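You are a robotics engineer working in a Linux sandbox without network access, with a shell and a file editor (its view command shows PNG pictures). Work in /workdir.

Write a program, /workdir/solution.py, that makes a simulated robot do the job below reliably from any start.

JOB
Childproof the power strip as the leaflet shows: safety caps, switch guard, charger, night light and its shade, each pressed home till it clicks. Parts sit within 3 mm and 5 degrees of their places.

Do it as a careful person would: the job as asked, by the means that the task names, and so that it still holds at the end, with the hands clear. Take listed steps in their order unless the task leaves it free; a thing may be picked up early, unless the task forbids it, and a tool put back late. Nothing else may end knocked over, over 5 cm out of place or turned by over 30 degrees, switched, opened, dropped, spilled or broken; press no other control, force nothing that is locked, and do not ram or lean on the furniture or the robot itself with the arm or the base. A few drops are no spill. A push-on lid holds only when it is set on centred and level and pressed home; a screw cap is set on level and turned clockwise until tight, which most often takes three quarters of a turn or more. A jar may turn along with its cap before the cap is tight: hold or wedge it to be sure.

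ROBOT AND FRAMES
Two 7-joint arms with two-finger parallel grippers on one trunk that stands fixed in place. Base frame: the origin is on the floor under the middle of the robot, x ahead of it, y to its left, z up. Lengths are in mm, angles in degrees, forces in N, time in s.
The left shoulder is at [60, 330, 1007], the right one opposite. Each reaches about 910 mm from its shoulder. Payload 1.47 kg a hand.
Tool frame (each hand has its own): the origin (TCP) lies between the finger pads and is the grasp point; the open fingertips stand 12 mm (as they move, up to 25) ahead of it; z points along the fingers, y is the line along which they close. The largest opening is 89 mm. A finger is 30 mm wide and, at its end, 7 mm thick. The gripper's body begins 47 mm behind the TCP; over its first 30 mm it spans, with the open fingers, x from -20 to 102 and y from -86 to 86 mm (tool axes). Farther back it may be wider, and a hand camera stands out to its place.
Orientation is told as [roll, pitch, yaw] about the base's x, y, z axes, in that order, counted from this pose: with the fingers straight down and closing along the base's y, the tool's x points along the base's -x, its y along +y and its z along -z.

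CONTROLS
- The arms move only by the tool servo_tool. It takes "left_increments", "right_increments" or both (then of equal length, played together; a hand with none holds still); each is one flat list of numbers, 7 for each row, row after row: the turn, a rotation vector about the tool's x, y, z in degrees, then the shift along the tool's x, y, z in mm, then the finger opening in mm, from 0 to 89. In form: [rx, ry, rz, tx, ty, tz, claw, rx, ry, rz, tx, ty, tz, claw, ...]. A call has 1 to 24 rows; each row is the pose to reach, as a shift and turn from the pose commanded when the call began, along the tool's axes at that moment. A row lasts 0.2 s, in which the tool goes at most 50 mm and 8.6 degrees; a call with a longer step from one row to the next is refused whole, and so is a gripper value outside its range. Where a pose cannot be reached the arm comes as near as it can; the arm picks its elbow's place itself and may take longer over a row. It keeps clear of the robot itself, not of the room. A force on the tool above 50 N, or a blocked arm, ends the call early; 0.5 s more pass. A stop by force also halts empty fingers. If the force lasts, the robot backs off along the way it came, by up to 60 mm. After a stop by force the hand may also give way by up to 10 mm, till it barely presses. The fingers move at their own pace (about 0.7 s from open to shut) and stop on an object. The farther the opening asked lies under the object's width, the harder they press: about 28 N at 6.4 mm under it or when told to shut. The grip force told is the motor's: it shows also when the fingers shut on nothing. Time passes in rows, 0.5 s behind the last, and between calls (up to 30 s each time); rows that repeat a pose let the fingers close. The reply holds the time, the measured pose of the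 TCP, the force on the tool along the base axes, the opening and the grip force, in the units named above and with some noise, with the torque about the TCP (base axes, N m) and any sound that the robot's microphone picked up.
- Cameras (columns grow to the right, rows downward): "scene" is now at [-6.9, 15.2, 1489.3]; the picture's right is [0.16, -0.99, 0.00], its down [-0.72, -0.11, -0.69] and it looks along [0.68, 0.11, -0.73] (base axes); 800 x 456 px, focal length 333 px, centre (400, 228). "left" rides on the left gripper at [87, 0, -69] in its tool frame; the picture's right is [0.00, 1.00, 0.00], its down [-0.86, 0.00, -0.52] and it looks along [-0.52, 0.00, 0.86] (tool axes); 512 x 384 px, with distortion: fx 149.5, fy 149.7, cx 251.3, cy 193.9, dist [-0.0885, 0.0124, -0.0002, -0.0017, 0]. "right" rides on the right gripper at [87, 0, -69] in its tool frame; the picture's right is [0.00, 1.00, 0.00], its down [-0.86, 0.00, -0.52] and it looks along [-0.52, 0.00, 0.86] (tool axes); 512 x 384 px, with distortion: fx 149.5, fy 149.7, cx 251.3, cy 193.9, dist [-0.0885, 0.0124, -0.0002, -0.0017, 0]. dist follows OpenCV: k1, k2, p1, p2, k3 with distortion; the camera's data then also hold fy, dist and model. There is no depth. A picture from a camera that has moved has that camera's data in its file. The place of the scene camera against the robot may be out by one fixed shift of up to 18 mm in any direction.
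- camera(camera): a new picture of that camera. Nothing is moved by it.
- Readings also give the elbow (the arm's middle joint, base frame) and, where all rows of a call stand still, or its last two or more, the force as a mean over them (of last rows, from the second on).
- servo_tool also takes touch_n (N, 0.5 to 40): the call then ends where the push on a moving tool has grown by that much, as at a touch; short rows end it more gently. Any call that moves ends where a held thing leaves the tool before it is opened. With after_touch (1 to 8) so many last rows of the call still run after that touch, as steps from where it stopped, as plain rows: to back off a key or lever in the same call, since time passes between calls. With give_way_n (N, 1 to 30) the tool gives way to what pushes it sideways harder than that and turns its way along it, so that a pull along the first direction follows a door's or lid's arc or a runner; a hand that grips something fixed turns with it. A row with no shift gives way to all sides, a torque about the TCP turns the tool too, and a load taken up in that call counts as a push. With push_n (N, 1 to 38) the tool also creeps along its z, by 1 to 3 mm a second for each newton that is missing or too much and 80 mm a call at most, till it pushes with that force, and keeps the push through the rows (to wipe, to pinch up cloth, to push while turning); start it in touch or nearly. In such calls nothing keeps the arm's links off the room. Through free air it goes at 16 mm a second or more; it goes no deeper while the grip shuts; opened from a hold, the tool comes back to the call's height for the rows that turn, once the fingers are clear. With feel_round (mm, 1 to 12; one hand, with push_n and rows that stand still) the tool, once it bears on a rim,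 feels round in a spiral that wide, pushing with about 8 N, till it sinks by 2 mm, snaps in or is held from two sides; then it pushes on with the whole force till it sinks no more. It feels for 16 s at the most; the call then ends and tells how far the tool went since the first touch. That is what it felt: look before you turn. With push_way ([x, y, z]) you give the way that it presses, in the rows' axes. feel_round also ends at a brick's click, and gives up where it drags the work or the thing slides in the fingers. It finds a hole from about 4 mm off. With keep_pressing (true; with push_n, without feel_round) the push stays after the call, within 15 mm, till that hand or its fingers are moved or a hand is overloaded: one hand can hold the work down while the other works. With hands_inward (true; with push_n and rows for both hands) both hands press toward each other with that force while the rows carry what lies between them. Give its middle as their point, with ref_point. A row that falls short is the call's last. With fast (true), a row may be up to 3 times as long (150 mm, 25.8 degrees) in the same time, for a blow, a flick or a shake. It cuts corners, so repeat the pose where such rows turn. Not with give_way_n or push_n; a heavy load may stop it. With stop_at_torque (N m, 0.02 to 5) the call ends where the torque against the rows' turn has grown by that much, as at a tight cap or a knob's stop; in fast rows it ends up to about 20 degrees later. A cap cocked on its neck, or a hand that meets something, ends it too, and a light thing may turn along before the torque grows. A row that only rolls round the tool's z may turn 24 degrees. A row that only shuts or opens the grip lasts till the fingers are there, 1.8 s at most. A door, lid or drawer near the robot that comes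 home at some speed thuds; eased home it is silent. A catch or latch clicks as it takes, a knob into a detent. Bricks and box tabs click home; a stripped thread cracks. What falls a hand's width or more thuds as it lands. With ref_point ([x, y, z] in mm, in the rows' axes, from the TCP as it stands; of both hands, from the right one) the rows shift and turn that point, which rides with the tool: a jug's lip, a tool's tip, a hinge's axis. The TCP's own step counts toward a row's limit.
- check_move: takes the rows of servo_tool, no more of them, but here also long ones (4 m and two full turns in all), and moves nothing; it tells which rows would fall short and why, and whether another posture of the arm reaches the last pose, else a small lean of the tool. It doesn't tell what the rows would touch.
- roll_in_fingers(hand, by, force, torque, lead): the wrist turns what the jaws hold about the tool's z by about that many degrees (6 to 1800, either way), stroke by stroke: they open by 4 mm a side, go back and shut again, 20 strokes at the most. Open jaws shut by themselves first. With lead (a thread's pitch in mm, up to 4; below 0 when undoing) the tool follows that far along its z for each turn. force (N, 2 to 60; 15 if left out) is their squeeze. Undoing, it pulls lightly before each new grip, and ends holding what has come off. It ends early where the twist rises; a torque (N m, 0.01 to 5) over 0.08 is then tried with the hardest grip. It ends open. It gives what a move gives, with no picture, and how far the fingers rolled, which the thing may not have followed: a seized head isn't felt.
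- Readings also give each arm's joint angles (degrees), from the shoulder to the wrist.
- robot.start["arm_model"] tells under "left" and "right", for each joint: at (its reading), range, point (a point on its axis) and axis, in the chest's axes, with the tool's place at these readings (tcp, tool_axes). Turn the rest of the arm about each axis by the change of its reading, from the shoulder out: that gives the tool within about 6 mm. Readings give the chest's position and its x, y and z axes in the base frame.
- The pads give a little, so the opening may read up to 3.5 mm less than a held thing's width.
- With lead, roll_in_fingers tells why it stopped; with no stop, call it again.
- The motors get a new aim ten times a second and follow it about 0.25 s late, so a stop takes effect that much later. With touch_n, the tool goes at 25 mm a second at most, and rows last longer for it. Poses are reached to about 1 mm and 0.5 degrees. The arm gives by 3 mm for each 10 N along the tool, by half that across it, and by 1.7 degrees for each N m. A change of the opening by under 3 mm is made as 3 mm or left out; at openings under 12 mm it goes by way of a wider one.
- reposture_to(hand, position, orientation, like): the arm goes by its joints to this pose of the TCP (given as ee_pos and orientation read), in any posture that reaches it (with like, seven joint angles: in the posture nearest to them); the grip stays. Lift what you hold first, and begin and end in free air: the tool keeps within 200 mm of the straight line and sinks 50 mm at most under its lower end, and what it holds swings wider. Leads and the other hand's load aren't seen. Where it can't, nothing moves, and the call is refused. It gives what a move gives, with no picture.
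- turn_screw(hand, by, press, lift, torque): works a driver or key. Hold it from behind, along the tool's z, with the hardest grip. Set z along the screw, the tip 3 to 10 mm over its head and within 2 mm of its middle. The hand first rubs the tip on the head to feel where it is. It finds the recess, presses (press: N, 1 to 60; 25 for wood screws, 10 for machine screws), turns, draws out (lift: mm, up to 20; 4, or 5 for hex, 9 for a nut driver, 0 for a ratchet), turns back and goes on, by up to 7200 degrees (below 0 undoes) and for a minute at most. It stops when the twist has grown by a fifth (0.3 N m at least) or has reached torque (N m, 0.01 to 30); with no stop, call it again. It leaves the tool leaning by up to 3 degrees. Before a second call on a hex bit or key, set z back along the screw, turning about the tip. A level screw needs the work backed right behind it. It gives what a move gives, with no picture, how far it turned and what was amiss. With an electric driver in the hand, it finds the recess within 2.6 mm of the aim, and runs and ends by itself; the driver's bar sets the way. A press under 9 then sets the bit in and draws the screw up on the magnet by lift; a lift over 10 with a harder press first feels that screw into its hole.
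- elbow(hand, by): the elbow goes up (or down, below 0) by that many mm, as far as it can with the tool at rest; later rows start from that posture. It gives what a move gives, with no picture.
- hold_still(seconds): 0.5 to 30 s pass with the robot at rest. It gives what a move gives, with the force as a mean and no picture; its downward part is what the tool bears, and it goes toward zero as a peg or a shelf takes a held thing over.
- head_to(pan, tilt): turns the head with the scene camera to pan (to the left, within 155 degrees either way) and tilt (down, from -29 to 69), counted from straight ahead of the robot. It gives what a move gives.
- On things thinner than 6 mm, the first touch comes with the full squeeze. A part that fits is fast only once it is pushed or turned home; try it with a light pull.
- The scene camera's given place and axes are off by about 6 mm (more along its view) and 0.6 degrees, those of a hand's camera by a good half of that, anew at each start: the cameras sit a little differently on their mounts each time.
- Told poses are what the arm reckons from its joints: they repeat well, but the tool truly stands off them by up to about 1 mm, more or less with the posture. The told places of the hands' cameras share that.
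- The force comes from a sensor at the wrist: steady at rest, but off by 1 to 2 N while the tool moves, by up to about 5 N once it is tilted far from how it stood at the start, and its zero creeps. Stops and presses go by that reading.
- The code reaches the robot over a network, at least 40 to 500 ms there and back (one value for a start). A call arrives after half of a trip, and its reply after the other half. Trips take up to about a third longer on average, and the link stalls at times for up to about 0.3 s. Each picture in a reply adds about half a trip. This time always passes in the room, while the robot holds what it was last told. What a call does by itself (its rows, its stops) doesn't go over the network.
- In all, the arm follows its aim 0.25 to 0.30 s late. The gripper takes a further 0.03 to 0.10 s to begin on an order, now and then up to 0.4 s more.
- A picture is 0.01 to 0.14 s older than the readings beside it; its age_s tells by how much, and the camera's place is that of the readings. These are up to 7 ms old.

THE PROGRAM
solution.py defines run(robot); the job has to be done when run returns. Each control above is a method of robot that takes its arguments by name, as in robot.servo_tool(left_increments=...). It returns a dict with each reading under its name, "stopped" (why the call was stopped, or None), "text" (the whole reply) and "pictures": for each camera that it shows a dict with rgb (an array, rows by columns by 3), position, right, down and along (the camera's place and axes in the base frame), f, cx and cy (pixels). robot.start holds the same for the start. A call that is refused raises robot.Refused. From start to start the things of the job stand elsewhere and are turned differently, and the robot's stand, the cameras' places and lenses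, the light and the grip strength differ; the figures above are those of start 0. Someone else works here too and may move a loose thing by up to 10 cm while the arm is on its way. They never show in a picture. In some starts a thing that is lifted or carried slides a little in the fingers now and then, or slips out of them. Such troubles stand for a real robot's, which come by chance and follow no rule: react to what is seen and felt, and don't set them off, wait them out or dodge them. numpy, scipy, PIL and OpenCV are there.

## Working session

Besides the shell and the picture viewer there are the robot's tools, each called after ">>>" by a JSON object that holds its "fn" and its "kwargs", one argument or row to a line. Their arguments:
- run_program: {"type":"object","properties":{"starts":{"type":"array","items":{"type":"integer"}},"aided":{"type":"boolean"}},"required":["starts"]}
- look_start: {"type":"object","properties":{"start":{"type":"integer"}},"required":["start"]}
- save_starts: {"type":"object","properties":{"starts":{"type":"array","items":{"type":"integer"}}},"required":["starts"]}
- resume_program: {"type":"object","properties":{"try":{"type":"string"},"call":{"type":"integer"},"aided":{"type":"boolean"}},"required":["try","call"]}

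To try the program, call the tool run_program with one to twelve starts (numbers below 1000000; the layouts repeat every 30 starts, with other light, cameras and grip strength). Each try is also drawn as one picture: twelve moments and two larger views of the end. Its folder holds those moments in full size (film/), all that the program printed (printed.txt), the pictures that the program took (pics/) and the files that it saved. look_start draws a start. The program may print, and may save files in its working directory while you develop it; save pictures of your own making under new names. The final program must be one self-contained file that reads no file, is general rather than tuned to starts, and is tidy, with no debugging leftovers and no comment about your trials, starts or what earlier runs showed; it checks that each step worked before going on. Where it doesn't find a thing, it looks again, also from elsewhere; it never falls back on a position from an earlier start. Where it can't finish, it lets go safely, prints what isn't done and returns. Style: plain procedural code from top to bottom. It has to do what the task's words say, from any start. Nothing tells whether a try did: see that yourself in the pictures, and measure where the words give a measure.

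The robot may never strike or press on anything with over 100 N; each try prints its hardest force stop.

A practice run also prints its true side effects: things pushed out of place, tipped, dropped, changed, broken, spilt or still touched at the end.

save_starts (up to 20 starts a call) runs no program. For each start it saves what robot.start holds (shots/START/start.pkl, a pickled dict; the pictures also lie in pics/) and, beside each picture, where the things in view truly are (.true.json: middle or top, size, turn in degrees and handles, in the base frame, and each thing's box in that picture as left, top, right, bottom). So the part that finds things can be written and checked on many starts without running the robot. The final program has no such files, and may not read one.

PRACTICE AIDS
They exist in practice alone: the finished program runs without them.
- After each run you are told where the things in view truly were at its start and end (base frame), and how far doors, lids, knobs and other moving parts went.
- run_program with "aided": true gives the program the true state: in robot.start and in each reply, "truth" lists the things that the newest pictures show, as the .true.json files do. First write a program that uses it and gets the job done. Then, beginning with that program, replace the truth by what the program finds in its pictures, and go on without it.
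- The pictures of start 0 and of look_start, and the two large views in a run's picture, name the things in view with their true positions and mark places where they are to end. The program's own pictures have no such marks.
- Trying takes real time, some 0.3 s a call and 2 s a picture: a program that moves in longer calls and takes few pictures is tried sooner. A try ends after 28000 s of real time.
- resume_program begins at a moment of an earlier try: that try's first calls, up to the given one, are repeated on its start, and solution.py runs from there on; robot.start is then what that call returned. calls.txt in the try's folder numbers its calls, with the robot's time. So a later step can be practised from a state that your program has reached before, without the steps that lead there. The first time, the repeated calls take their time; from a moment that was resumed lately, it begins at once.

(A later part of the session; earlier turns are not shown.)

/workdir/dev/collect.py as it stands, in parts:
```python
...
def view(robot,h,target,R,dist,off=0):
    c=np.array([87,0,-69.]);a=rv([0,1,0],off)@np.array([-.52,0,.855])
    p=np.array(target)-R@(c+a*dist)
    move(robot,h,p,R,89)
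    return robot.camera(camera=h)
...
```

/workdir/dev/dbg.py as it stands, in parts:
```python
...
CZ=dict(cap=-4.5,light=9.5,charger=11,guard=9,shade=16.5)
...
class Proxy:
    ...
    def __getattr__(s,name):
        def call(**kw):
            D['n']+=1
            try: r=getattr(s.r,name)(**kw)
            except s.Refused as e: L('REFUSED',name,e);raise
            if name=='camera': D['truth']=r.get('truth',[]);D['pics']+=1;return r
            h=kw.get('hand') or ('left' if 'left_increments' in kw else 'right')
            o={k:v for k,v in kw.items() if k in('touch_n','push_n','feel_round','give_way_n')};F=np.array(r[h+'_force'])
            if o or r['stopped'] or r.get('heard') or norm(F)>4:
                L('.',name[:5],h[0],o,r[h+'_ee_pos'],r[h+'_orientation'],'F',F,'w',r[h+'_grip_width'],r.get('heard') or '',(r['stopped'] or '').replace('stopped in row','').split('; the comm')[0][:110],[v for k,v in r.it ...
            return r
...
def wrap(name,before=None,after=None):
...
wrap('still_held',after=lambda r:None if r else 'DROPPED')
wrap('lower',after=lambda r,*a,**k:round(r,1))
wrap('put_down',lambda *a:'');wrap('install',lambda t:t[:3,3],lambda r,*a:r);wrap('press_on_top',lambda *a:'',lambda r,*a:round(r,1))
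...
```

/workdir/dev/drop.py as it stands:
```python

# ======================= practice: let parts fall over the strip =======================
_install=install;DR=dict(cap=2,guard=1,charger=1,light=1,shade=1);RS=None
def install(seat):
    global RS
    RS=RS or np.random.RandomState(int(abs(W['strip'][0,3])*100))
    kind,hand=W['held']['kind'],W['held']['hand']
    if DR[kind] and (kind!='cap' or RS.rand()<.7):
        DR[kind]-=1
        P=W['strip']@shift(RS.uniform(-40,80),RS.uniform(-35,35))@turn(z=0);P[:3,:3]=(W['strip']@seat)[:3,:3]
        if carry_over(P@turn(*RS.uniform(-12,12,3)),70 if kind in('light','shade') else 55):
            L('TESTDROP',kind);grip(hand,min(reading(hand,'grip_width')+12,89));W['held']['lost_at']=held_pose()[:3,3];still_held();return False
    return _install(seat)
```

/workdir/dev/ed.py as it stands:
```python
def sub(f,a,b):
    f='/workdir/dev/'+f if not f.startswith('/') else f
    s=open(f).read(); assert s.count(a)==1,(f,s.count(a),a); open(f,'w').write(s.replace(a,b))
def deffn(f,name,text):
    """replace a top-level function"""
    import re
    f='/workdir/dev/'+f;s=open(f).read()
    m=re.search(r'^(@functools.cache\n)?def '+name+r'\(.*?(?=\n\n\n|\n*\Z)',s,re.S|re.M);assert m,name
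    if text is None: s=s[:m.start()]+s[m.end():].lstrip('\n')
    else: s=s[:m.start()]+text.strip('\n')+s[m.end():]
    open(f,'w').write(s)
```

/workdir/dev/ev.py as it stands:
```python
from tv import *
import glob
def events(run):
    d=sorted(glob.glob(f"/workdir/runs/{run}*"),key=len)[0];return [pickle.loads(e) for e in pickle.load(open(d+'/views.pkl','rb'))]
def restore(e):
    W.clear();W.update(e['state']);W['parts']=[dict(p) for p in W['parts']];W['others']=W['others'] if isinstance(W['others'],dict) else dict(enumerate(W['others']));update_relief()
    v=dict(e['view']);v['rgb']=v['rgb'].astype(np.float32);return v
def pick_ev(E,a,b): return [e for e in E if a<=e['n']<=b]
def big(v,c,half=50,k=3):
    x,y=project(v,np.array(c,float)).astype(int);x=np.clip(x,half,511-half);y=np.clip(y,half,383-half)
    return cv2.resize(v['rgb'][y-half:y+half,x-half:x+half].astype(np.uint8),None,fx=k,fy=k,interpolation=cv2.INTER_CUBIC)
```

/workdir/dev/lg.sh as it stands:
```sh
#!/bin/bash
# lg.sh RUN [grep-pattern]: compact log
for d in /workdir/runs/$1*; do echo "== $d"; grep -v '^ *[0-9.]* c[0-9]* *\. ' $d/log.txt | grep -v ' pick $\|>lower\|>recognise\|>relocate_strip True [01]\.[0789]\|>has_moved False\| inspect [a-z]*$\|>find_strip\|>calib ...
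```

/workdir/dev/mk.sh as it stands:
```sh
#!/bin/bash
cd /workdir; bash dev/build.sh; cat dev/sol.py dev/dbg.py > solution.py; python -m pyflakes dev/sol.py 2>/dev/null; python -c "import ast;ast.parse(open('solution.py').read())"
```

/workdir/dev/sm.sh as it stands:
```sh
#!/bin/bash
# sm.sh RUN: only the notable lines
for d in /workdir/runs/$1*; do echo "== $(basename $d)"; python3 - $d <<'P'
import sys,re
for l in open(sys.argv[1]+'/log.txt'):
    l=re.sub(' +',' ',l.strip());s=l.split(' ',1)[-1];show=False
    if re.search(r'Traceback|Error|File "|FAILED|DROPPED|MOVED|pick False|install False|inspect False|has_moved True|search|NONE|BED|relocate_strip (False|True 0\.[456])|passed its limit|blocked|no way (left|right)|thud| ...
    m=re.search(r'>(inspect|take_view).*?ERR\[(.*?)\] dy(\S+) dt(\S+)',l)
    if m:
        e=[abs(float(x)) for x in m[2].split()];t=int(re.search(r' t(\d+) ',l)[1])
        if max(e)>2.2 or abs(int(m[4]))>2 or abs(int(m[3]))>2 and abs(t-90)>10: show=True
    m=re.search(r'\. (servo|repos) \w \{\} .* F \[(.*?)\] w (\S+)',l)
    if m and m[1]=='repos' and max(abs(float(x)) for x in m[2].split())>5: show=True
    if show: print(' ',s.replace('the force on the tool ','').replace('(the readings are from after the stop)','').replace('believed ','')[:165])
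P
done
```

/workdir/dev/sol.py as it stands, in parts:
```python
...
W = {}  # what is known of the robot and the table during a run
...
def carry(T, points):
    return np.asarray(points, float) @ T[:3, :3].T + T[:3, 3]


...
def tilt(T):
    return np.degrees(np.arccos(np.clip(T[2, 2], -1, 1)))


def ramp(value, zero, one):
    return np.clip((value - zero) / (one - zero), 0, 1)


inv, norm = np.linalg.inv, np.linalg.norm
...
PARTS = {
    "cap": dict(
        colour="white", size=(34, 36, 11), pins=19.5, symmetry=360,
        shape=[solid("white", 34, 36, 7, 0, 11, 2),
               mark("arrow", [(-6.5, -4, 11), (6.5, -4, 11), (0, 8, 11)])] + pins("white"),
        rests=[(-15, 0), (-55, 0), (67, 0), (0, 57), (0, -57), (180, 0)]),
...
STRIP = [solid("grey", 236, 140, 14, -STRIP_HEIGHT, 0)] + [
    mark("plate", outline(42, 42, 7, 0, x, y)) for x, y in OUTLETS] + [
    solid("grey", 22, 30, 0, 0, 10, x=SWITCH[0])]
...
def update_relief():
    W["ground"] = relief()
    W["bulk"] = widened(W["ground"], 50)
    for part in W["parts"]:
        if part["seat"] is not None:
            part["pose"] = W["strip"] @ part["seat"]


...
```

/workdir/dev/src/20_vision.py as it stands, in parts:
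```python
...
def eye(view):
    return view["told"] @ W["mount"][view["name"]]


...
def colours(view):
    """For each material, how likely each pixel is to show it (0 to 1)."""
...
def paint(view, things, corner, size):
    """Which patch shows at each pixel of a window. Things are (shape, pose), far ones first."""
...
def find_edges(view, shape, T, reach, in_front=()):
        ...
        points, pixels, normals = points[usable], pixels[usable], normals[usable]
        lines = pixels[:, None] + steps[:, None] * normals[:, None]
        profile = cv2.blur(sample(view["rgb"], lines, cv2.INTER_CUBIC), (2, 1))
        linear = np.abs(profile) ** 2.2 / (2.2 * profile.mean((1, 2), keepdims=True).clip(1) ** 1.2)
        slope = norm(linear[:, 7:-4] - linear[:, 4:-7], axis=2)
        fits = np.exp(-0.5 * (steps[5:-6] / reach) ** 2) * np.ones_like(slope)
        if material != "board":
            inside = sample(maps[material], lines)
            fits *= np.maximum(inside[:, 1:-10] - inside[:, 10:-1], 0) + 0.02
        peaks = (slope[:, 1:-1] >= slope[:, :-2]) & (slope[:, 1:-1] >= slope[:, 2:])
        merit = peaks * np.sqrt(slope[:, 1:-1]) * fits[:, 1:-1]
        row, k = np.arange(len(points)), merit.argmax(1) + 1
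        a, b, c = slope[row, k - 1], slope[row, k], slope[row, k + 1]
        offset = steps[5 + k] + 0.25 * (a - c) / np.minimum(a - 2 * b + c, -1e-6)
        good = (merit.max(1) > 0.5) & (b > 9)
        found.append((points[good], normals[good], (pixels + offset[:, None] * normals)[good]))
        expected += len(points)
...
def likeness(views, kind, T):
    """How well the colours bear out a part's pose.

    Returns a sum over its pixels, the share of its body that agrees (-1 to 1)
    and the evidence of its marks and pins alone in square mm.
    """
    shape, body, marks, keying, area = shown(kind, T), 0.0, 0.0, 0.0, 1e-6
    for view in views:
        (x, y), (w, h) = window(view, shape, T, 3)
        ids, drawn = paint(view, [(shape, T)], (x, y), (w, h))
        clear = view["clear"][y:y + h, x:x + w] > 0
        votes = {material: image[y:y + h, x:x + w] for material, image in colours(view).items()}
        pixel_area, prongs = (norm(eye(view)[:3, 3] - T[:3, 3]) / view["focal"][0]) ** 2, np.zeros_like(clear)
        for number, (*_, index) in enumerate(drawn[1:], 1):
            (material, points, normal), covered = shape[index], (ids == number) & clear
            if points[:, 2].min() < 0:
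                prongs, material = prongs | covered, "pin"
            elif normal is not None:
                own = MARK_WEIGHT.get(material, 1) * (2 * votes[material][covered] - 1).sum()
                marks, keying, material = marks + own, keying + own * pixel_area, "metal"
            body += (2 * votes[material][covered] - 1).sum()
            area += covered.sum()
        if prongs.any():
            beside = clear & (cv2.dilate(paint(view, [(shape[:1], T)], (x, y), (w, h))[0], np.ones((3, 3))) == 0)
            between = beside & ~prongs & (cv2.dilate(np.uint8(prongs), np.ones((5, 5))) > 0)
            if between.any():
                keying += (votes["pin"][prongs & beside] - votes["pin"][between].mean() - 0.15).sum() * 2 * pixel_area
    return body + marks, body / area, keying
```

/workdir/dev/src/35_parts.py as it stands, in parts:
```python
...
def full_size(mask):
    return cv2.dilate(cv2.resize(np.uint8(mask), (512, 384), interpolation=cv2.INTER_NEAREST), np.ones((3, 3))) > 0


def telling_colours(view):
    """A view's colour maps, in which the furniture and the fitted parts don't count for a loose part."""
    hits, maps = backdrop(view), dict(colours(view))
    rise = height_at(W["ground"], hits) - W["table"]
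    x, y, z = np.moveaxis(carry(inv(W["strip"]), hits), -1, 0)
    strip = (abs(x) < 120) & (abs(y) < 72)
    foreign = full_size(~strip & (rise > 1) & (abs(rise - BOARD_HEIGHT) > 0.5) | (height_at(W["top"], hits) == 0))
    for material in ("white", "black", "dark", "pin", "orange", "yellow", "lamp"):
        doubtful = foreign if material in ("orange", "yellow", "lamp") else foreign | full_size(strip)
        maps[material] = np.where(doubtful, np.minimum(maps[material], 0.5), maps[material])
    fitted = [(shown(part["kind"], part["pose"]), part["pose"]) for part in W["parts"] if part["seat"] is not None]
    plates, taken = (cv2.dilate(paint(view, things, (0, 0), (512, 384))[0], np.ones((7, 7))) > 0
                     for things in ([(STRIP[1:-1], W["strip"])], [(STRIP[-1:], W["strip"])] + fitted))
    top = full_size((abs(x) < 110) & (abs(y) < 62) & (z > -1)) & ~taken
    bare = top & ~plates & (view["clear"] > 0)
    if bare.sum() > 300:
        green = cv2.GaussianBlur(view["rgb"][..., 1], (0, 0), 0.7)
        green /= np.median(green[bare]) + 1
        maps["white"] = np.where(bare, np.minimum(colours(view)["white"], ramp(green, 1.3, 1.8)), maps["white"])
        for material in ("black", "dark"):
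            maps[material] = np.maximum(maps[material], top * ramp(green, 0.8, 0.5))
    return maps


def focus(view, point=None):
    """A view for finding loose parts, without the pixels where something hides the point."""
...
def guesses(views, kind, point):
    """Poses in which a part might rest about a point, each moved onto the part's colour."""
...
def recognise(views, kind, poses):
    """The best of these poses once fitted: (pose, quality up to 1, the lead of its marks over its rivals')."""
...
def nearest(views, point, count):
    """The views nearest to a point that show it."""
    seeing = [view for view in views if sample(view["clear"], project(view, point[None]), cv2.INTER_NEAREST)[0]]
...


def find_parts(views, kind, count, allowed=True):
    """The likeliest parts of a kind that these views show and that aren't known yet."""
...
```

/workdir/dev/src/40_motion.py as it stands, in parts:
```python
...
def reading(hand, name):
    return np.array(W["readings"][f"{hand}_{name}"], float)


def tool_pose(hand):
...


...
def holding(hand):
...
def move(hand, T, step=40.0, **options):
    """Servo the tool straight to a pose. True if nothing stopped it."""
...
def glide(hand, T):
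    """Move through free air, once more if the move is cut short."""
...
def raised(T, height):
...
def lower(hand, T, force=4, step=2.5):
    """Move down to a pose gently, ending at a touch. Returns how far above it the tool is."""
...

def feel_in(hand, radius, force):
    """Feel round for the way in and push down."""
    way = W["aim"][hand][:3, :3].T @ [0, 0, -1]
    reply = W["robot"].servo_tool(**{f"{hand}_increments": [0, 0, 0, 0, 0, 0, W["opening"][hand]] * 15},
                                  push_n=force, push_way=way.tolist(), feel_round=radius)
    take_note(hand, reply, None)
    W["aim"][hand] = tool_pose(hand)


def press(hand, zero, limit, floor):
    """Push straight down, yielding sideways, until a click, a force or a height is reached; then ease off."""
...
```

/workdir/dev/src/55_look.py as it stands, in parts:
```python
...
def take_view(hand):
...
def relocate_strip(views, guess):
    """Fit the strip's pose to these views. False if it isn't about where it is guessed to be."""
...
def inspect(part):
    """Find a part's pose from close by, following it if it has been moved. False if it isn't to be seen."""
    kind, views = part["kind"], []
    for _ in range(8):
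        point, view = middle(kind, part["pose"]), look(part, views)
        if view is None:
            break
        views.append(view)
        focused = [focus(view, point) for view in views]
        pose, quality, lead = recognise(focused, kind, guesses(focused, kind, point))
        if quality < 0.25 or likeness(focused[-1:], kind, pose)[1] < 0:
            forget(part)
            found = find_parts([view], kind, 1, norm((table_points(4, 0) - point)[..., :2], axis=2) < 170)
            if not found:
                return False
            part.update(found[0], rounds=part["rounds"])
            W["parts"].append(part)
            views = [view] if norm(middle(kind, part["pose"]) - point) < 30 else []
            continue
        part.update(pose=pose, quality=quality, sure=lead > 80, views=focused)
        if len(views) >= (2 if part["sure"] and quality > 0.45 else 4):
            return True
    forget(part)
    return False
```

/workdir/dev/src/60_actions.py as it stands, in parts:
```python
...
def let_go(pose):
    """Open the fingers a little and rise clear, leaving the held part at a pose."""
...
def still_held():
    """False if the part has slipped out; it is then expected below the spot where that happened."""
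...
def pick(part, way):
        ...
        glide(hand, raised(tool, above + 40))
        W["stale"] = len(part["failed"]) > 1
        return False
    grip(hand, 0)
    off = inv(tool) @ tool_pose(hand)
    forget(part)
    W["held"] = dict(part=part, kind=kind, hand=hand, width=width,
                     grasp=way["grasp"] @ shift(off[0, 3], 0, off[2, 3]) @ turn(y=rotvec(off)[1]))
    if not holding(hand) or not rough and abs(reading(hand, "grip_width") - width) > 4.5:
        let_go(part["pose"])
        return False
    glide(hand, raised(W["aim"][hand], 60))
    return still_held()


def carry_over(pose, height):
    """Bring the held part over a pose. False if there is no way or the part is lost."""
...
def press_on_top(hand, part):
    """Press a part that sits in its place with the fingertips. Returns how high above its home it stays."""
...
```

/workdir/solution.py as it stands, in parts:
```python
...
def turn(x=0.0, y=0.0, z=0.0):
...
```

View /workdir/pics/a.png

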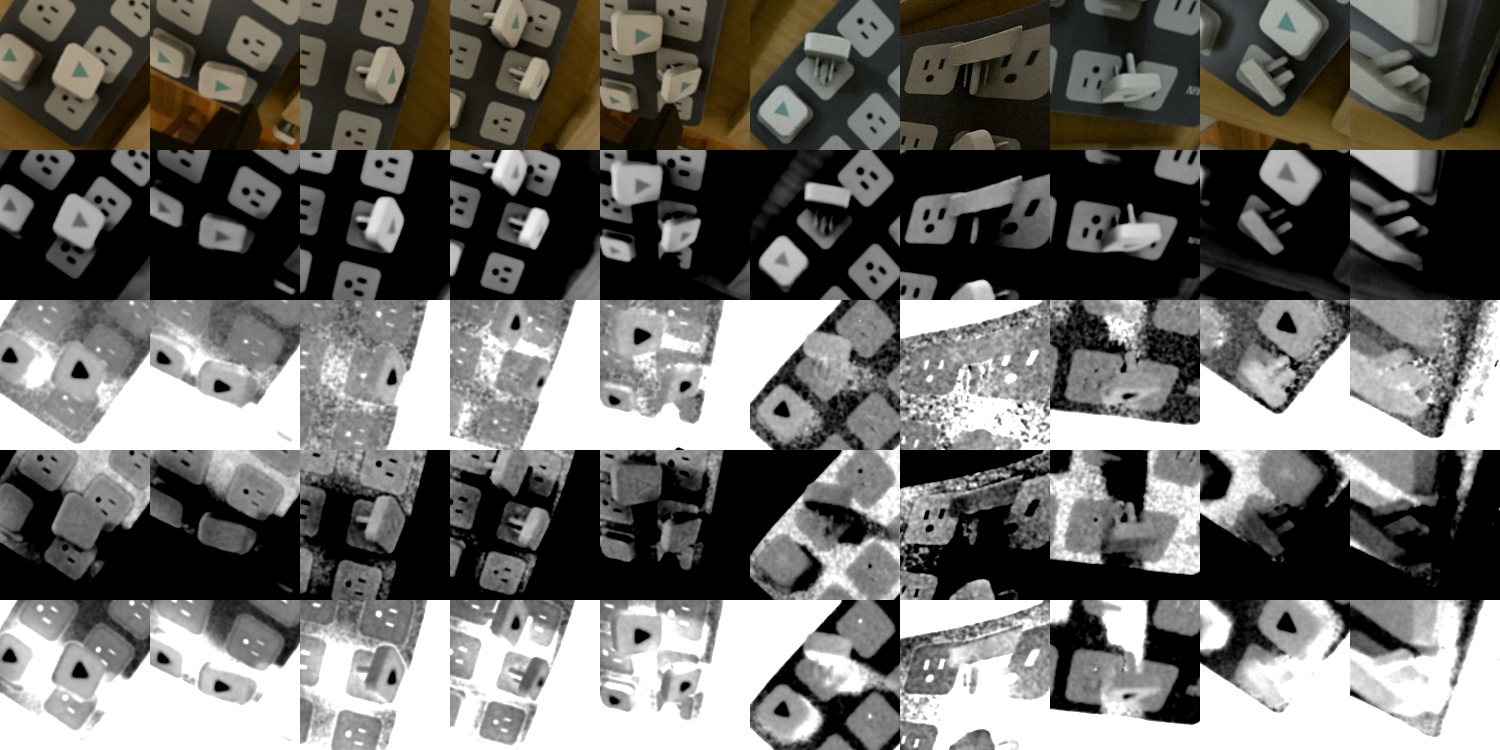

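```bash
cd /workdir/dev; cat > t34.py <<'E'
# loose parts on the strip: searches and inspections of the logged runs
from ev import *
from multiprocessing import Pool
import itertools as it
def err(k,P,t):
    e=carry(P,(0,0,CZ[k]))-t['centre'];per=PARTS[k]['symmetry'];dy=(np.degrees(np.arctan2(P[1,0],P[0,0]))-t['yaw']+per/2)%per-per/2
    return norm(e),abs(tilt(P)-t['tilt']),abs(dy)
def work(run):
    E=events(run);out=[];G=[]
    for e in E:
        w='search' if 'search' in e['where'] else 'inspect' if 'inspect' in e['where'] else None
        if w and G and G[-1][0]==w and e['n']-G[-1][1][-1]['n']<8: G[-1][1].append(e)
        else: G.append((w,[e]))
    seen={}
    for w,es in G:
        tt={tuple(t['centre']):t for e in es for t in e['truth'] if t['name'].endswith('cap') and t['centre'][2]>790 and t['tilt']>5}
        if not w or not tt: continue
        vs=[restore(e) for e in es];W['strip']=W['strip'].copy();W['strip'][2,3]=786.4
        st=[t for e in es for t in e['truth'] if t['name']=='power strip']
        if st and norm(W['strip'][:2,3]-st[0]['centre'][:2])>3: continue
        W['parts']=[p for p in W['parts'] if p['kind']!='cap' or p['pose'][2,3]<787 and tilt(p['pose'])<3 or p['pose'][2,3]<775];update_relief()
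        for c,t in tt.items():
            c=np.array(c);seen[w,c[0]]=seen.get((w,c[0]),0)+1
            if seen[w,c[0]]>3: continue
            if w=='search':
                F=find_parts(vs,'cap',len(tt));F.sort(key=lambda p:err('cap',p['pose'],t))
                out.append((w,F and err('cap',F[0]['pose'],t)[0]<15,f"S{es[0]['n']} "+('none' if not F else 'e%.0f/%.0f/%.0f q%.2f'%(*err('cap',F[0]['pose'],t),F[0]['quality']))))
            else:
                near=[v for v in vs if norm(eye(v)[:3,3]-c)<230 and nearest([v],c,1)][:4];o=[]
                for n in sorted({1,len(near)}) if near else ():
                    f=[focus(v,c+[4,-4,0]) for v in near[:n]];P,q,lead=recognise(f,'cap',guesses(f,'cap',c+[4,-4,0]));e=err('cap',P,t);o.append('n%d e%.0f/%.0f/%.0f q%.2f l%.0f'%(n,*e,q,min(lead,999)))
                if near: out.append((w,e[0]<2.5 and e[1]<5 and e[2]<6 and q>.25,f"I{es[0]['n']} t{t['tilt']} "+', '.join(o)))
    return out
runs=sys.argv[1:] or ['019_start32','019_start36','019_start44']
R=Pool(2).map(work,runs,1)
for run,r in zip(runs,R): print(run,' | '.join(('' if x[1] else '**')+x[2] for x in r))
for w in('search','inspect'): print(w,sum(bool(x[1]) for r in R for x in r if x[0]==w),'of',sum(x[0]==w for r in R for x in r))
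E
python t34.py | tail -2
python - <<'E'
from ed import *
f='src/35_parts.py'
sub(f,'''    plates, taken = (cv2.dilate(paint(view, things, (0, 0), (512, 384))[0], np.ones((7, 7))) > 0
                     for things in ([(STRIP[1:-1], W["strip"])], [(STRIP[-1:], W["strip"])] + fitted))
    top = full_size((abs(x) < 110) & (abs(y) < 62) & (z > -1)) & ~taken
    bare = top & ~plates & (view["clear"] > 0)
    if bare.sum() > 300:
        green = cv2.GaussianBlur(view["rgb"][..., 1], (0, 0), 0.7)
        green /= np.median(green[bare]) + 1
        maps["white"] = np.where(bare, np.minimum(colours(view)["white"], ramp(green, 1.3, 1.8)), maps["white"])
''','''    plates, taken = (cv2.dilate(paint(view, things, (0, 0), (512, 384))[0], np.ones((5, 5)))
                     for things in ([(STRIP[1:-1], W["strip"])], [(STRIP[-1:], W["strip"])] + fitted))
    top = full_size((abs(x) < 112) & (abs(y) < 64) & (z > -1)) & (taken == 0) & (view["clear"] > 0)
    bare = top & (plates == 0)
    if bare.sum() > 300:
        green = cv2.GaussianBlur(view["rgb"][..., 1], (0, 0), 0.7)
        green /= np.median(green[bare]) + 1
        maps["white"] = np.where(bare, np.minimum(colours(view)["white"], ramp(green, 1.3, 1.8)), maps["white"])
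        for number in np.unique(plates[top & ~bare]):
            plate = top & (plates == number)
            maps["white"][plate] *= 1 + ramp(green[plate] / np.percentile(green[plate], 50), 1.12, 1.3)
''')
f='src/20_vision.py'
sub(f,'''            area += covered.sum()''','''            area += (0.35 + 0.65 * abs(2 * votes[material][covered] - 1)).sum()''')
sub(f,'''            fits *= np.maximum(inside[:, 1:-10] - inside[:, 10:-1], 0) + 0.02''','''            unsure = (inside[:, 1:-10] > 0.45) & (inside[:, 10:-1] == 0.5)
            fits *= np.maximum(inside[:, 1:-10] - inside[:, 10:-1], 0.2 * unsure) + 0.02''')
E
bash mk.sh; python t34.py
```

```text
search 11 of 23
inspect 7 of 20
019_start32 I74 t16 n1 e0/1/0 q0.76 l189, n2 e0/1/0 q0.82 l249 | S83 e1/1/0 q1.05 | I108 t16 n1 e1/1/0 q0.79 l247, n2 e1/1/1 q0.80 l378 | S116 e1/1/0 q0.94 | I142 t16 n1 e1/1/0 q0.77 l232, n2 e1/1/1 q0.70 l397 | S148 e1/1/1 q1.18 | I191 t55 n1 e1/0/1 q0.78 l999, n2 e1/1/2 q0.78 l262 | **I270 t57 n1 e47/123/22 q0.24 l19 | S305 e1/0/0 q0.98 | I331 t57 n1 e1/1/2 q0.80 l197, n2 e0/0/0 q0.82 l999
019_start36 I55 t55 n1 e1/2/1 q0.89 l97 | S58 e1/0/1 q0.94 | I122 t55 n1 e2/0/0 q0.88 l999, n2 e1/0/0 q0.86 l999 | S135 e2/0/0 q0.74 | S135 e2/0/0 q1.04 | I162 t55 n1 e2/0/0 q0.84 l999, n4 e1/0/2 q0.50 l323 | S181 e1/0/1 q0.62 | S181 e1/0/0 q0.84 | I200 t55 n1 e1/0/0 q0.81 l705, n2 e1/0/2 q0.81 l999 | S215 e2/0/0 q1.02 | **S326 e55/7/9 q0.87 | S349 e1/0/1 q1.01 | **I374 t48 n1 e8/130/104 q0.36 l0, n2 e6/132/14 q0.34 l27 | **S490 none
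019_start44 **I76 t67 n1 e2/8/179 q0.81 l3 | S80 e1/0/0 q0.76 | I127 t55 n1 e1/0/0 q0.68 l85 | **I127 t67 n1 e2/113/144 q0.45 l0 | S129 e1/0/0 q0.80 | S129 e1/0/1 q0.84 | I155 t55 n1 e10/12/128 q0.16 l31, n3 e1/0/2 q0.73 l286 | S163 e1/0/1 q0.74 | S163 e1/0/1 q1.07 | **S272 e34/0/89 q0.97 | S272 e1/0/0 q0.76 | I299 t16 n1 e1/1/0 q0.90 l242, n2 e1/1/0 q0.85 l315 | **I299 t67 n1 e40/0/70 q0.14 l134, n2 e4/0/31 q0.24 l96 | **I380 t57 n1 e25/10/49 q0.21 l24 | I399 t57 n1 e12/111/6 q0.59 l5, n2 e1/0/2 q0.77 l227 | S405 e1/0/1 q1.09 | **I448 t57 n1 e9/10/91 q0.32 l23, n2 e8/10/72 q0.18 l13 | S453 e0/0/1 q1.02 | S484 e0/0/0 q1.09
search 20 of 23
inspect 13 of 20
```

```bash
cd /workdir/dev; python - <<'E'
from ed import *
sub('src/40_motion.py','''def feel_in(hand''','''def lift(hand, height):
    """Raise a hand gently. False if what it holds is stuck."""
    T = raised(W["aim"][hand], height)
    return any(move(hand, T, step=3, touch_n=9) for _ in range(2))


def feel_in(hand''')
f='src/60_actions.py'
sub(f,'''    if not holding(hand) or not rough and abs(reading(hand, "grip_width") - width) > 4.5:
        let_go(part["pose"])
        return False
    glide(hand, raised(W["aim"][hand], 60))''','''    if not holding(hand) or not rough and abs(reading(hand, "grip_width") - width) > 4.5 or not lift(hand, 21):
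        let_go(part["pose"])
        return False
    glide(hand, raised(W["aim"][hand], 40))''')
deffn(f,'install','''def install(seat):
    """Push the held part into its seat on the strip. True if it clicked home."""
    part, kind, hand = (W["held"][key] for key in ("part", "kind", "hand"))
    lead, clicks = dict(guard=10, shade=15).get(kind, 20), W["clicks"]
    if not carry_over(W["strip"] @ seat, lead + 25):
        return False
    for twist in (0, 3, -3):
        if not relocate_strip([take_view(hand)], W["strip"]):
            W["stale"] = True
            return False
        home = W["strip"] @ seat @ turn(z=twist) @ W["held"]["grasp"]
        glide(hand, raised(home, lead + 22))
        zero = reading(hand, "force")
        blocked = lower(hand, raised(home, -1)) > lead + 8
        if not still_held():
            return False
        if blocked:
            glide(hand, raised(home, lead + 35))
            W["stale"] = True
            return False
        if PARTS[kind]["pins"]:
            feel_in(hand, 4, 30)
        else:
            press(hand, zero, 20, home[2, 3] - 1)
        above = tool_pose(hand)[2, 3] - home[2, 3]
        if W["clicks"] > clicks or above < 0.5 * lead or not holding(hand) or not lift(hand, lead + 25 - above):
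            break
    else:
        return False
    let_go(W["strip"] @ seat)
    for _ in range(2):
        if W["clicks"] == clicks:
            press_on_top(hand, part)
    if W["clicks"] > clicks:
        part["seat"] = seat
    return W["clicks"] > clicks
''')
sub('src/55_look.py','recognise(focused, kind, guesses(focused, kind, point))','recognise(focused, kind, guesses(focused, kind, point) + [part["pose"]])')
sub('drop.py','DR=dict(cap=2,','DR=dict(cap=1,')
sub('drop.py',"RS.rand()<.7","RS.rand()<.5")
sub('dbg.py',"wrap('lower',","wrap('lift',after=lambda r,*a:None if r else 'STUCK')\nwrap('lower',")
sub('dbg.py',"if o or r['stopped']","if o and o.get('touch_n')!=9 or r['stopped']")
E
sed -i 's/|sure False/|sure False|STUCK/' sm.sh; bash mk.sh; (python t13.py > /tmp/t13.txt; cat /tmp/t13.txt | cut -c1-150) ; cat drop.py >> ../solution.py
```

```text
0 11 s gua 1.32 | sha 1.39 | lig 1.17 | cha 0.83 | cha 0.66 e19 | cap 1.34 | cap 1.31 | cap 1.15 | cap 1.06
1 10 s gua 1.31 | sha 1.38 | lig 1.25 | cha 1.00 | cap 1.34 | cap 1.33 | cap 1.08 | cap 0.47 e3
3 14 s gua 1.37 | sha 1.37 | lig 1.22 | cha 1.12 e13 | cha 0.80 | cap 1.35 | cap 1.33 | cap 1.14 | cap 0.98
7 12 s gua 1.36 | sha 1.40 | lig 1.30 | cha 1.25 | cap 1.35 | cap 1.35 | cap 1.20 | cap 0.92
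13 14 s gua 1.29 | sha 1.42 | lig 1.21 | cha 1.02 | cap 1.34 | cap 1.15 | cap 0.93 | cap 0.56
16 11 s gua 1.35 | sha 1.42 | lig 1.31 | cha 1.13 | cap 1.35 | cap 1.27 | cap 0.70 e4 | cap 0.68
19 14 s gua 1.37 | sha 1.39 | lig 1.29 | cha 1.28 | cap 1.32 | cap 1.24 | cap 1.18 | cap 0.75
21 15 s gua 1.31 | gua 0.75 FALSE@553,-778 | sha 1.45 | lig 0.74 | cha 1.17 | cha 0.25 FALSE@676,-295 | cap 1.10 | cap 1.00 | cap 0.95 | cap 0.89
24 14 s gua 1.35 | sha 1.40 | lig 1.33 | cha 1.07 | cap 1.28 | cap 1.24 | cap 1.11
28 10 s gua 1.42 | sha 1.39 | lig 1.22 | cha 1.28 | cap 1.30 | cap 1.14 | cap 1.13 e3 | cap 0.96
```

>>> {"fn": "run_program", "kwargs": {
  "starts": [36,44,40,47],
  "aided": true
}}

```text
start 36: the program ran to its end; ended at 912 s after 664 calls; force stops 0; side effects: none; picture: runs/020_start36/film.png
truly, at the start (base frame, mm): power strip middle [602.0, 55.0, 767.0], turned -160.0 degrees; outlet safety cap middle [577.0, 334.0, 761.0], turned -83.0 degrees; outlet safety cap middle [466.0, 215.0, 752.0], turned 87.0 degrees; outlet safety cap middle [549.0, -156.0, 761.0], turned -90.0 degrees; outlet safety cap middle [602.0, -242.0, 761.0], turned -173.0 degrees; switch guard middle [717.0, -238.0, 775.0], turned -73.0 degrees; wall charger middle [669.0, -146.0, 777.0], turned -79.0 degrees; plug-in night light middle [558.0, 446.0, 761.0], turned 95.0 degrees; night light shade middle [742.0, 248.0, 782.0], turned -87.0 degrees; left plug parts board middle [655.0, 293.0, 753.0], turned -87.0 degrees
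truly, at the end (base frame, mm): power strip middle [602.0, 55.0, 767.0], turned -160.0 degrees; outlet safety cap middle [566.0, 78.0, 782.0], turned -160.0 degrees; outlet safety cap middle [619.0, 97.0, 782.0], turned -160.0 degrees; outlet safety cap middle [513.0, 59.0, 782.0], turned -160.0 degrees; outlet safety cap middle [589.0, 14.0, 782.0], turned -160.0 degrees; switch guard middle [577.0, 334.0, 775.0], turned -87.0 degrees; wall charger middle [669.0, -146.0, 777.0], turned -79.0 degrees; plug-in night light middle [558.0, 446.0, 761.0], turned 95.0 degrees; night light shade middle [742.0, 248.0, 782.0], turned -87.0 degrees
Not done: guard (1 of 1 not fitted)
Not done: charger (1 of 1 not fitted)
Not done: light (1 of 1 not fitted)
Not done: shade (1 of 1 not fitted)
calls 664 pics 183 cpu 88 fitted 4

start 44: the program ran to its end; ended at 1385 s after 831 calls; force stops 0; side effects: none; picture: runs/020_start44/film.png
truly, at the start (base frame, mm): power strip middle [633.0, -50.0, 767.0], turned 167.0 degrees; outlet safety cap middle [479.0, 148.0, 752.0], turned -6.0 degrees; outlet safety cap middle [610.0, 168.0, 761.0], turned -2.0 degrees; outlet safety cap middle [522.0, -398.0, 752.0], turned -159.0 degrees; outlet safety cap middle [585.0, -326.0, 761.0], turned 177.0 degrees; switch guard middle [699.0, -341.0, 775.0], turned -83.0 degrees; wall charger middle [667.0, -243.0, 777.0], turned -89.0 degrees; plug-in night light middle [601.0, 378.0, 761.0], turned -84.0 degrees; night light shade middle [724.0, 154.0, 782.0], turned -95.0 degrees; right plug parts board middle [618.0, -284.0, 753.0], turned -95.0 degrees; left plug parts board middle [643.0, 211.0, 753.0], turned -95.0 degrees
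truly, at the end (base frame, mm): power strip middle [632.0, -51.0, 767.0], turned 167.0 degrees; outlet safety cap middle [614.0, -13.0, 781.0], turned 167.0 degrees; outlet safety cap middle [560.0, 0.0, 782.0], turned 167.0 degrees; outlet safety cap middle [669.0, -25.0, 782.0], turned 167.0 degrees; outlet safety cap middle [599.0, -79.0, 782.0], turned 167.0 degrees; switch guard middle [715.0, -71.0, 795.0], turned -14.0 degrees; wall charger middle [544.0, -66.0, 797.0], turned 167.0 degrees; plug-in night light middle [653.0, -92.0, 796.0], turned 167.0 degrees; night light shade middle [585.0, -325.0, 782.0], turned 71.0 degrees; right plug parts board middle [618.0, -284.0, 753.0], turned -95.0 degrees
Not done: shade (1 of 1 not fitted)
calls 831 pics 161 cpu 172 fitted 7

start 40: the program ran to its end; ended at 1017 s after 585 calls; force stops 0; side effects: none; picture: runs/020_start40/film.png
truly, at the start (base frame, mm): power strip middle [586.0, 35.0, 767.0], turned 180.0 degrees; outlet safety cap middle [532.0, 282.0, 761.0], turned -66.0 degrees; outlet safety cap middle [605.0, 213.0, 761.0], turned 23.0 degrees; outlet safety cap middle [489.0, -234.0, 752.0], turned -119.0 degrees; outlet safety cap middle [632.0, -335.0, 761.0], turned -171.0 degrees; switch guard middle [747.0, -326.0, 775.0], turned -71.0 degrees; wall charger middle [610.0, -140.0, 759.0], turned -141.0 degrees; plug-in night light middle [645.0, 323.0, 775.0], turned -73.0 degrees; night light shade middle [715.0, 248.0, 782.0], turned -70.0 degrees; right plug parts board middle [657.0, -286.0, 753.0], turned -83.0 degrees; left plug parts board middle [618.0, 266.0, 753.0], turned -70.0 degrees
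truly, at the end (base frame, mm): power strip middle [586.0, 35.0, 767.0], turned 180.0 degrees; outlet safety cap middle [504.0, 69.0, 782.0], turned 180.0 degrees; outlet safety cap middle [560.0, 69.0, 781.0], turned 180.0 degrees; outlet safety cap middle [616.0, 69.0, 782.0], turned 180.0 degrees; outlet safety cap middle [560.0, 1.0, 781.0], turned 180.0 degrees; switch guard middle [671.0, 35.0, 795.0], turned 0.0 degrees; wall charger middle [504.0, 0.0, 798.0], turned 180.0 degrees; plug-in night light middle [616.0, 1.0, 795.0], turned 180.0 degrees; night light shade middle [616.0, 1.0, 827.0], turned -88.0 degrees
calls 585 pics 130 cpu 120 fitted 8

start 47: the program ran to its end; ended at 1122 s after 606 calls; force stops 1, the hardest at 50 N; side effects: none; picture: runs/020_start47/film.png
truly, at the start (base frame, mm): power strip middle [624.0, 72.0, 767.0], turned -5.0 degrees; outlet safety cap middle [553.0, 349.0, 761.0], turned -92.0 degrees; outlet safety cap middle [588.0, 255.0, 761.0], turned -3.0 degrees; outlet safety cap middle [548.0, -300.0, 752.0], turned 47.0 degrees; outlet safety cap middle [476.0, -170.0, 752.0], turned 154.0 degrees; switch guard middle [707.0, -242.0, 775.0], turned -87.0 degrees; wall charger middle [683.0, -142.0, 777.0], turned -93.0 degrees; plug-in night light middle [672.0, 336.0, 775.0], turned -99.0 degrees; night light shade middle [701.0, 237.0, 782.0], turned -96.0 degrees; left plug parts board middle [623.0, 296.0, 753.0], turned -96.0 degrees; right plug parts board middle [632.0, -179.0, 753.0], turned -99.0 degrees
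truly, at the end (base frame, mm): power strip middle [623.0, 70.0, 767.0], turned -6.0 degrees; outlet safety cap middle [653.0, 101.0, 781.0], turned -6.0 degrees; outlet safety cap middle [590.0, 40.0, 782.0], turned -6.0 degrees; outlet safety cap middle [645.0, 34.0, 782.0], turned -6.0 degrees; outlet safety cap middle [701.0, 28.0, 781.0], turned -6.0 degrees; switch guard middle [539.0, 79.0, 795.0], turned -6.0 degrees; wall charger middle [708.0, 96.0, 797.0], turned -6.0 degrees; plug-in night light middle [597.0, 107.0, 795.0], turned -6.0 degrees; night light shade middle [597.0, 107.0, 827.0], turned -165.0 degrees; left plug parts board middle [623.0, 296.0, 753.0], turned -96.0 degrees
calls 606 pics 121 cpu 93 fitted 8
```

```bash
cd /workdir/dev; bash lg.sh 020_start36 140 | awk '/TESTDROP guard/{p=1} p' | head -34; echo; bash lg.sh 020_start44 140 | awk '/TESTDROP shade/{p=1} p' | head -30; bash sm.sh 020_start47 | head -30
```

```text
c166 TESTDROP guard
c169 >still_held DROPPED
c172 >find_parts ['guard']
c172 >inspect False guard@[570.9 12.9 795.4] y0 t0 ERR[37.9 13.9 0.4] dy-35 dt-180 q0.96 sure True views 2
c172 search 
c199 >find_parts ['guard', '0.55 guard@[533.1 -2.1 795.1] y35 t179']
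c201 >find_parts ['guard', '0.42 guard@[521.2 -11.5 796.5] y127 t89']
c209 >inspect True guard@[533.1 -1.7 794.9] y36 t4 ERR[ 0.1 -0.7 -0.1] dy1 dt-176 q0.41 sure True views 4
c209 >plan GOAL left cost 1.6 lean 4>0 w30 to [681.8 82.8 786.4]
c218 >pick True guard@[533.1 -1.6 794.9] y36 t4 ERR[ 0.1 -0.6 -0.1] dy1 dt-176 w 30.8
c218 install [-85. 0. 0.]
c220 >take_view held guard@[681.7 82.3 830.8] y20 t0 ERR[-0.3 -0.7 0.8] dy1 dt-176
c233 >take_view held guard@[682.5 84.4 830.6] y20 t1 ERR[-0.5 -0.6 -0.4] dy0 dt-178
c244 >take_view held guard@[682.3 83.9 830.1] y23 t1 ERR[ 0.3 -1.1 -0.9] dy0 dt-178
c255 >install False
c255 put_down 
c257 >take_view held guard@[577. 333.7 825.6] y93 t0 ERR[ 1. -1.3 -0.4] dy-0 dt-179
c264 >find_parts ['guard', '0.27 guard@[571. 329.3 784.6] y-176 t84']
c272 >inspect True guard@[576.7 335.1 775.6] y93 t6 ERR[-0.3 0.1 0.6] dy0 dt-174 q0.34 sure True views 4
c272 >plan GOAL left cost 1.5 lean 6>0 w30 to [681.5 84. 786.4]
c281 >pick True guard@[576.7 335.1 775.6] y93 t6 ERR[-0.3 0.1 0.6] dy0 dt-174 w 30.8
c281 install [-85. 0. 0.]
c283 >take_view held guard@[682.1 83.1 829.9] y20 t0 ERR[ 0.1 -0.9 0.9] dy0 dt-174
c295 >take_view held guard@[683.1 83.4 830.8] y20 t1 ERR[ 0.1 -0.6 -0.2] dy0 dt-179
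c307 >take_view held guard@[682.4 83.3 831.1] y23 t1 ERR[ 0.4 -0.7 -0.9] dy-0 dt-179
c319 >install False
c319 put_down 
c321 >take_view held guard@[577.3 334.5 824.9] y93 t0 ERR[ 1.3 0.5 -0.1] dy0 dt-179
c328 >find_parts ['guard', '0.25 guard@[569.9 327.8 785.4] y4 t84']
c335 >inspect True guard@[576.4 333.2 775.5] y93 t1 ERR[-0.6 -0.8 0.5] dy0 dt-179 q0.34 sure True views 4
c335 >plan GOAL left cost 1.4 lean 1>0 w30 to [681.3 83.8 786.4]
c343 >pick True guard@[576.4 333.3 775.5] y94 t1 ERR[-0.6 -0.7 0.5] dy1 dt-179 w 30.0
c343 install [-85. 0. 0.]
c345 >take_view held guard@[680.9 83. 829.9] y20 t0 ERR[-0.1 0. 0.9] dy-0 dt-179

c530 TESTDROP shade
c533 >still_held DROPPED
c540 >inspect True shade@[608.7 -38.4 806.6] y-98 t90 ERR[-4.3 2.6 -2.4] dy-0 dt66 q0.53 sure True views 2
c540 >plan STAND right cost 8.2 lean 30>60 w42 to [ 585. -325.9 766. ]
c549 >pick True shade@[608.8 -38.4 806.6] y-98 t90 ERR[-4.2 2.6 -2.4] dy0 dt66 w 43.2
c549 put_down 
c551 REFUSED reposture_to it found no way there; nothing moved
c558 >take_view held shade@[ 585.8 -326.4 832.4] y115 t0 ERR[1.8 0.6 4.4] dy0 dt-92
c572 >inspect True shade@[ 580.6 -324.7 778.4] y-98 t140 ERR[-1.4 1.3 0.4] dy0 dt-1 q0.66 sure True views 3
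c572 >plan NONE
c572 >plan_shunt BED right cost 1.0 lean 15>30 w43 to [ 527.2 -595.8 767.5]
c580 >pick True shade@[ 580.6 -324.8 778.4] y-98 t140 ERR[-1.4 1.2 0.4] dy0 dt-1 w 41.6
c580 put_down 
c581 REFUSED reposture_to it found no way there; nothing moved
c601 >inspect True shade@[ 494.9 -569. 755.6] y-4 t180 ERR[ 0.9 1. -1.4] dy-0 dt0 q0.71 sure True views 2
c601 >plan NONE
c601 >plan_shunt BED right cost 0.5 lean 0>45 w42 to [ 537.6 -512.6 770.1]
c609 >pick True shade@[ 494.7 -569.1 755.6] y-5 t180 ERR[ 0.7 0.9 -1.4] dy0 dt0 w 41.6
c609 put_down 
c625 >inspect True shade@[ 526. -506.6 758.5] y-129 t135 ERR[0. 1.4 0.5] dy0 dt1 q0.73 sure True views 4
c625 >plan NONE
c625 >plan_shunt BED right cost 0.8 lean 0>0 w42 to [ 523.1 -593.3 770.2]
c634 >pick True shade@[ 525.9 -506.8 758.5] y-129 t135 ERR[-0.1 1.2 0.5] dy-0 dt1 w 42.0
c634 put_down 
c646 >inspect True shade@[ 515.4 -584.3 758.3] y-141 t135 ERR[0.4 2.7 0.3] dy0 dt1 q0.73 sure True views 2
c646 >plan NONE
c646 >plan_shunt BED right cost 0.8 lean 0>45 w42 to [ 543.4 -511.9 761.2]
c655 >pick True shade@[ 515.4 -584.5 758.3] y-141 t135 ERR[0.4 2.5 0.3] dy0 dt1 w 42.8
c655 put_down 
c667 >inspect True shade@[ 501.1 -496.2 755.8] y2 t180 ERR[ 0.1 1.8 -1.2] dy-0 dt0 q0.65 sure True views 2
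== 020_start47
  c104 >still_held DROPPED
  c181 . servo r {} [709.9, 29.3, 825.1] [-2.7, 16.8, 172.9] F [0.2 0. 0.7] w 0.0 snap 1 (right hand): passed its limit at 50 N  wrist [ 580.1 -19.3 1042.5] q [31.4, 5
  c198 >swing no way right [687.5 49.9 868. ]
  c199 >swing no way right [687.5 49.9 868. ]
  c199 >travel FAILED right [687.5 49.9 813. ] at [ 329.5 -519.9 1000.2]
  c245 >still_held DROPPED
  c260 >inspect True charger@[787.3 123.3 770.8] y-178 t180 ERR[ 0.3 0.3 -0.2] dy-2 dt0 q0.64 sure False views 4
  c260 >plan NONE
  c260 >plan_shunt BED left cost 0.4 lean 15>30 w40 to [518.6 591.9 781.9]
  c345 >still_held DROPPED
  c386 >still_held DROPPED
  c398 >inspect False shade@[789.3 49.6 756.5] y1 t0 ERR[ 79.3 -8.4 -54.5] dy-0 dt-64 q0.54 sure False views 2
  c398 search
  c424 search
  c468 >inspect True shade@[711.1 54.1 807.6] y149 t90 ERR[ 1.1 -3.9 -3.4] dy-0 dt26 q0.30 sure True views 4
  c468 >plan NONE
  c468 >plan_shunt BED left cost 0.8 lean 0>0 w42 to [520.5 592. 761.2]
  c495 >plan NONE
  c495 >plan_shunt BED left cost 0.5 lean 0>45 w42 to [537.7 512.4 770.1]
  c518 >plan NONE
  c518 >plan_shunt BED left cost 0.5 lean 0>45 w42 to [538.5 511.1 770.1]
  c537 >inspect True shade@[525.9 509.8 761. ] y-43 t90 ERR[-0.1 -1.2 3. ] dy0 dt-44 q0.57 sure True views 2
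  c556 >take_view held shade@[553.9 349.8 832.9] y23 t0 ERR[-0.1 2.8 0.9] dy0 dt-45
```

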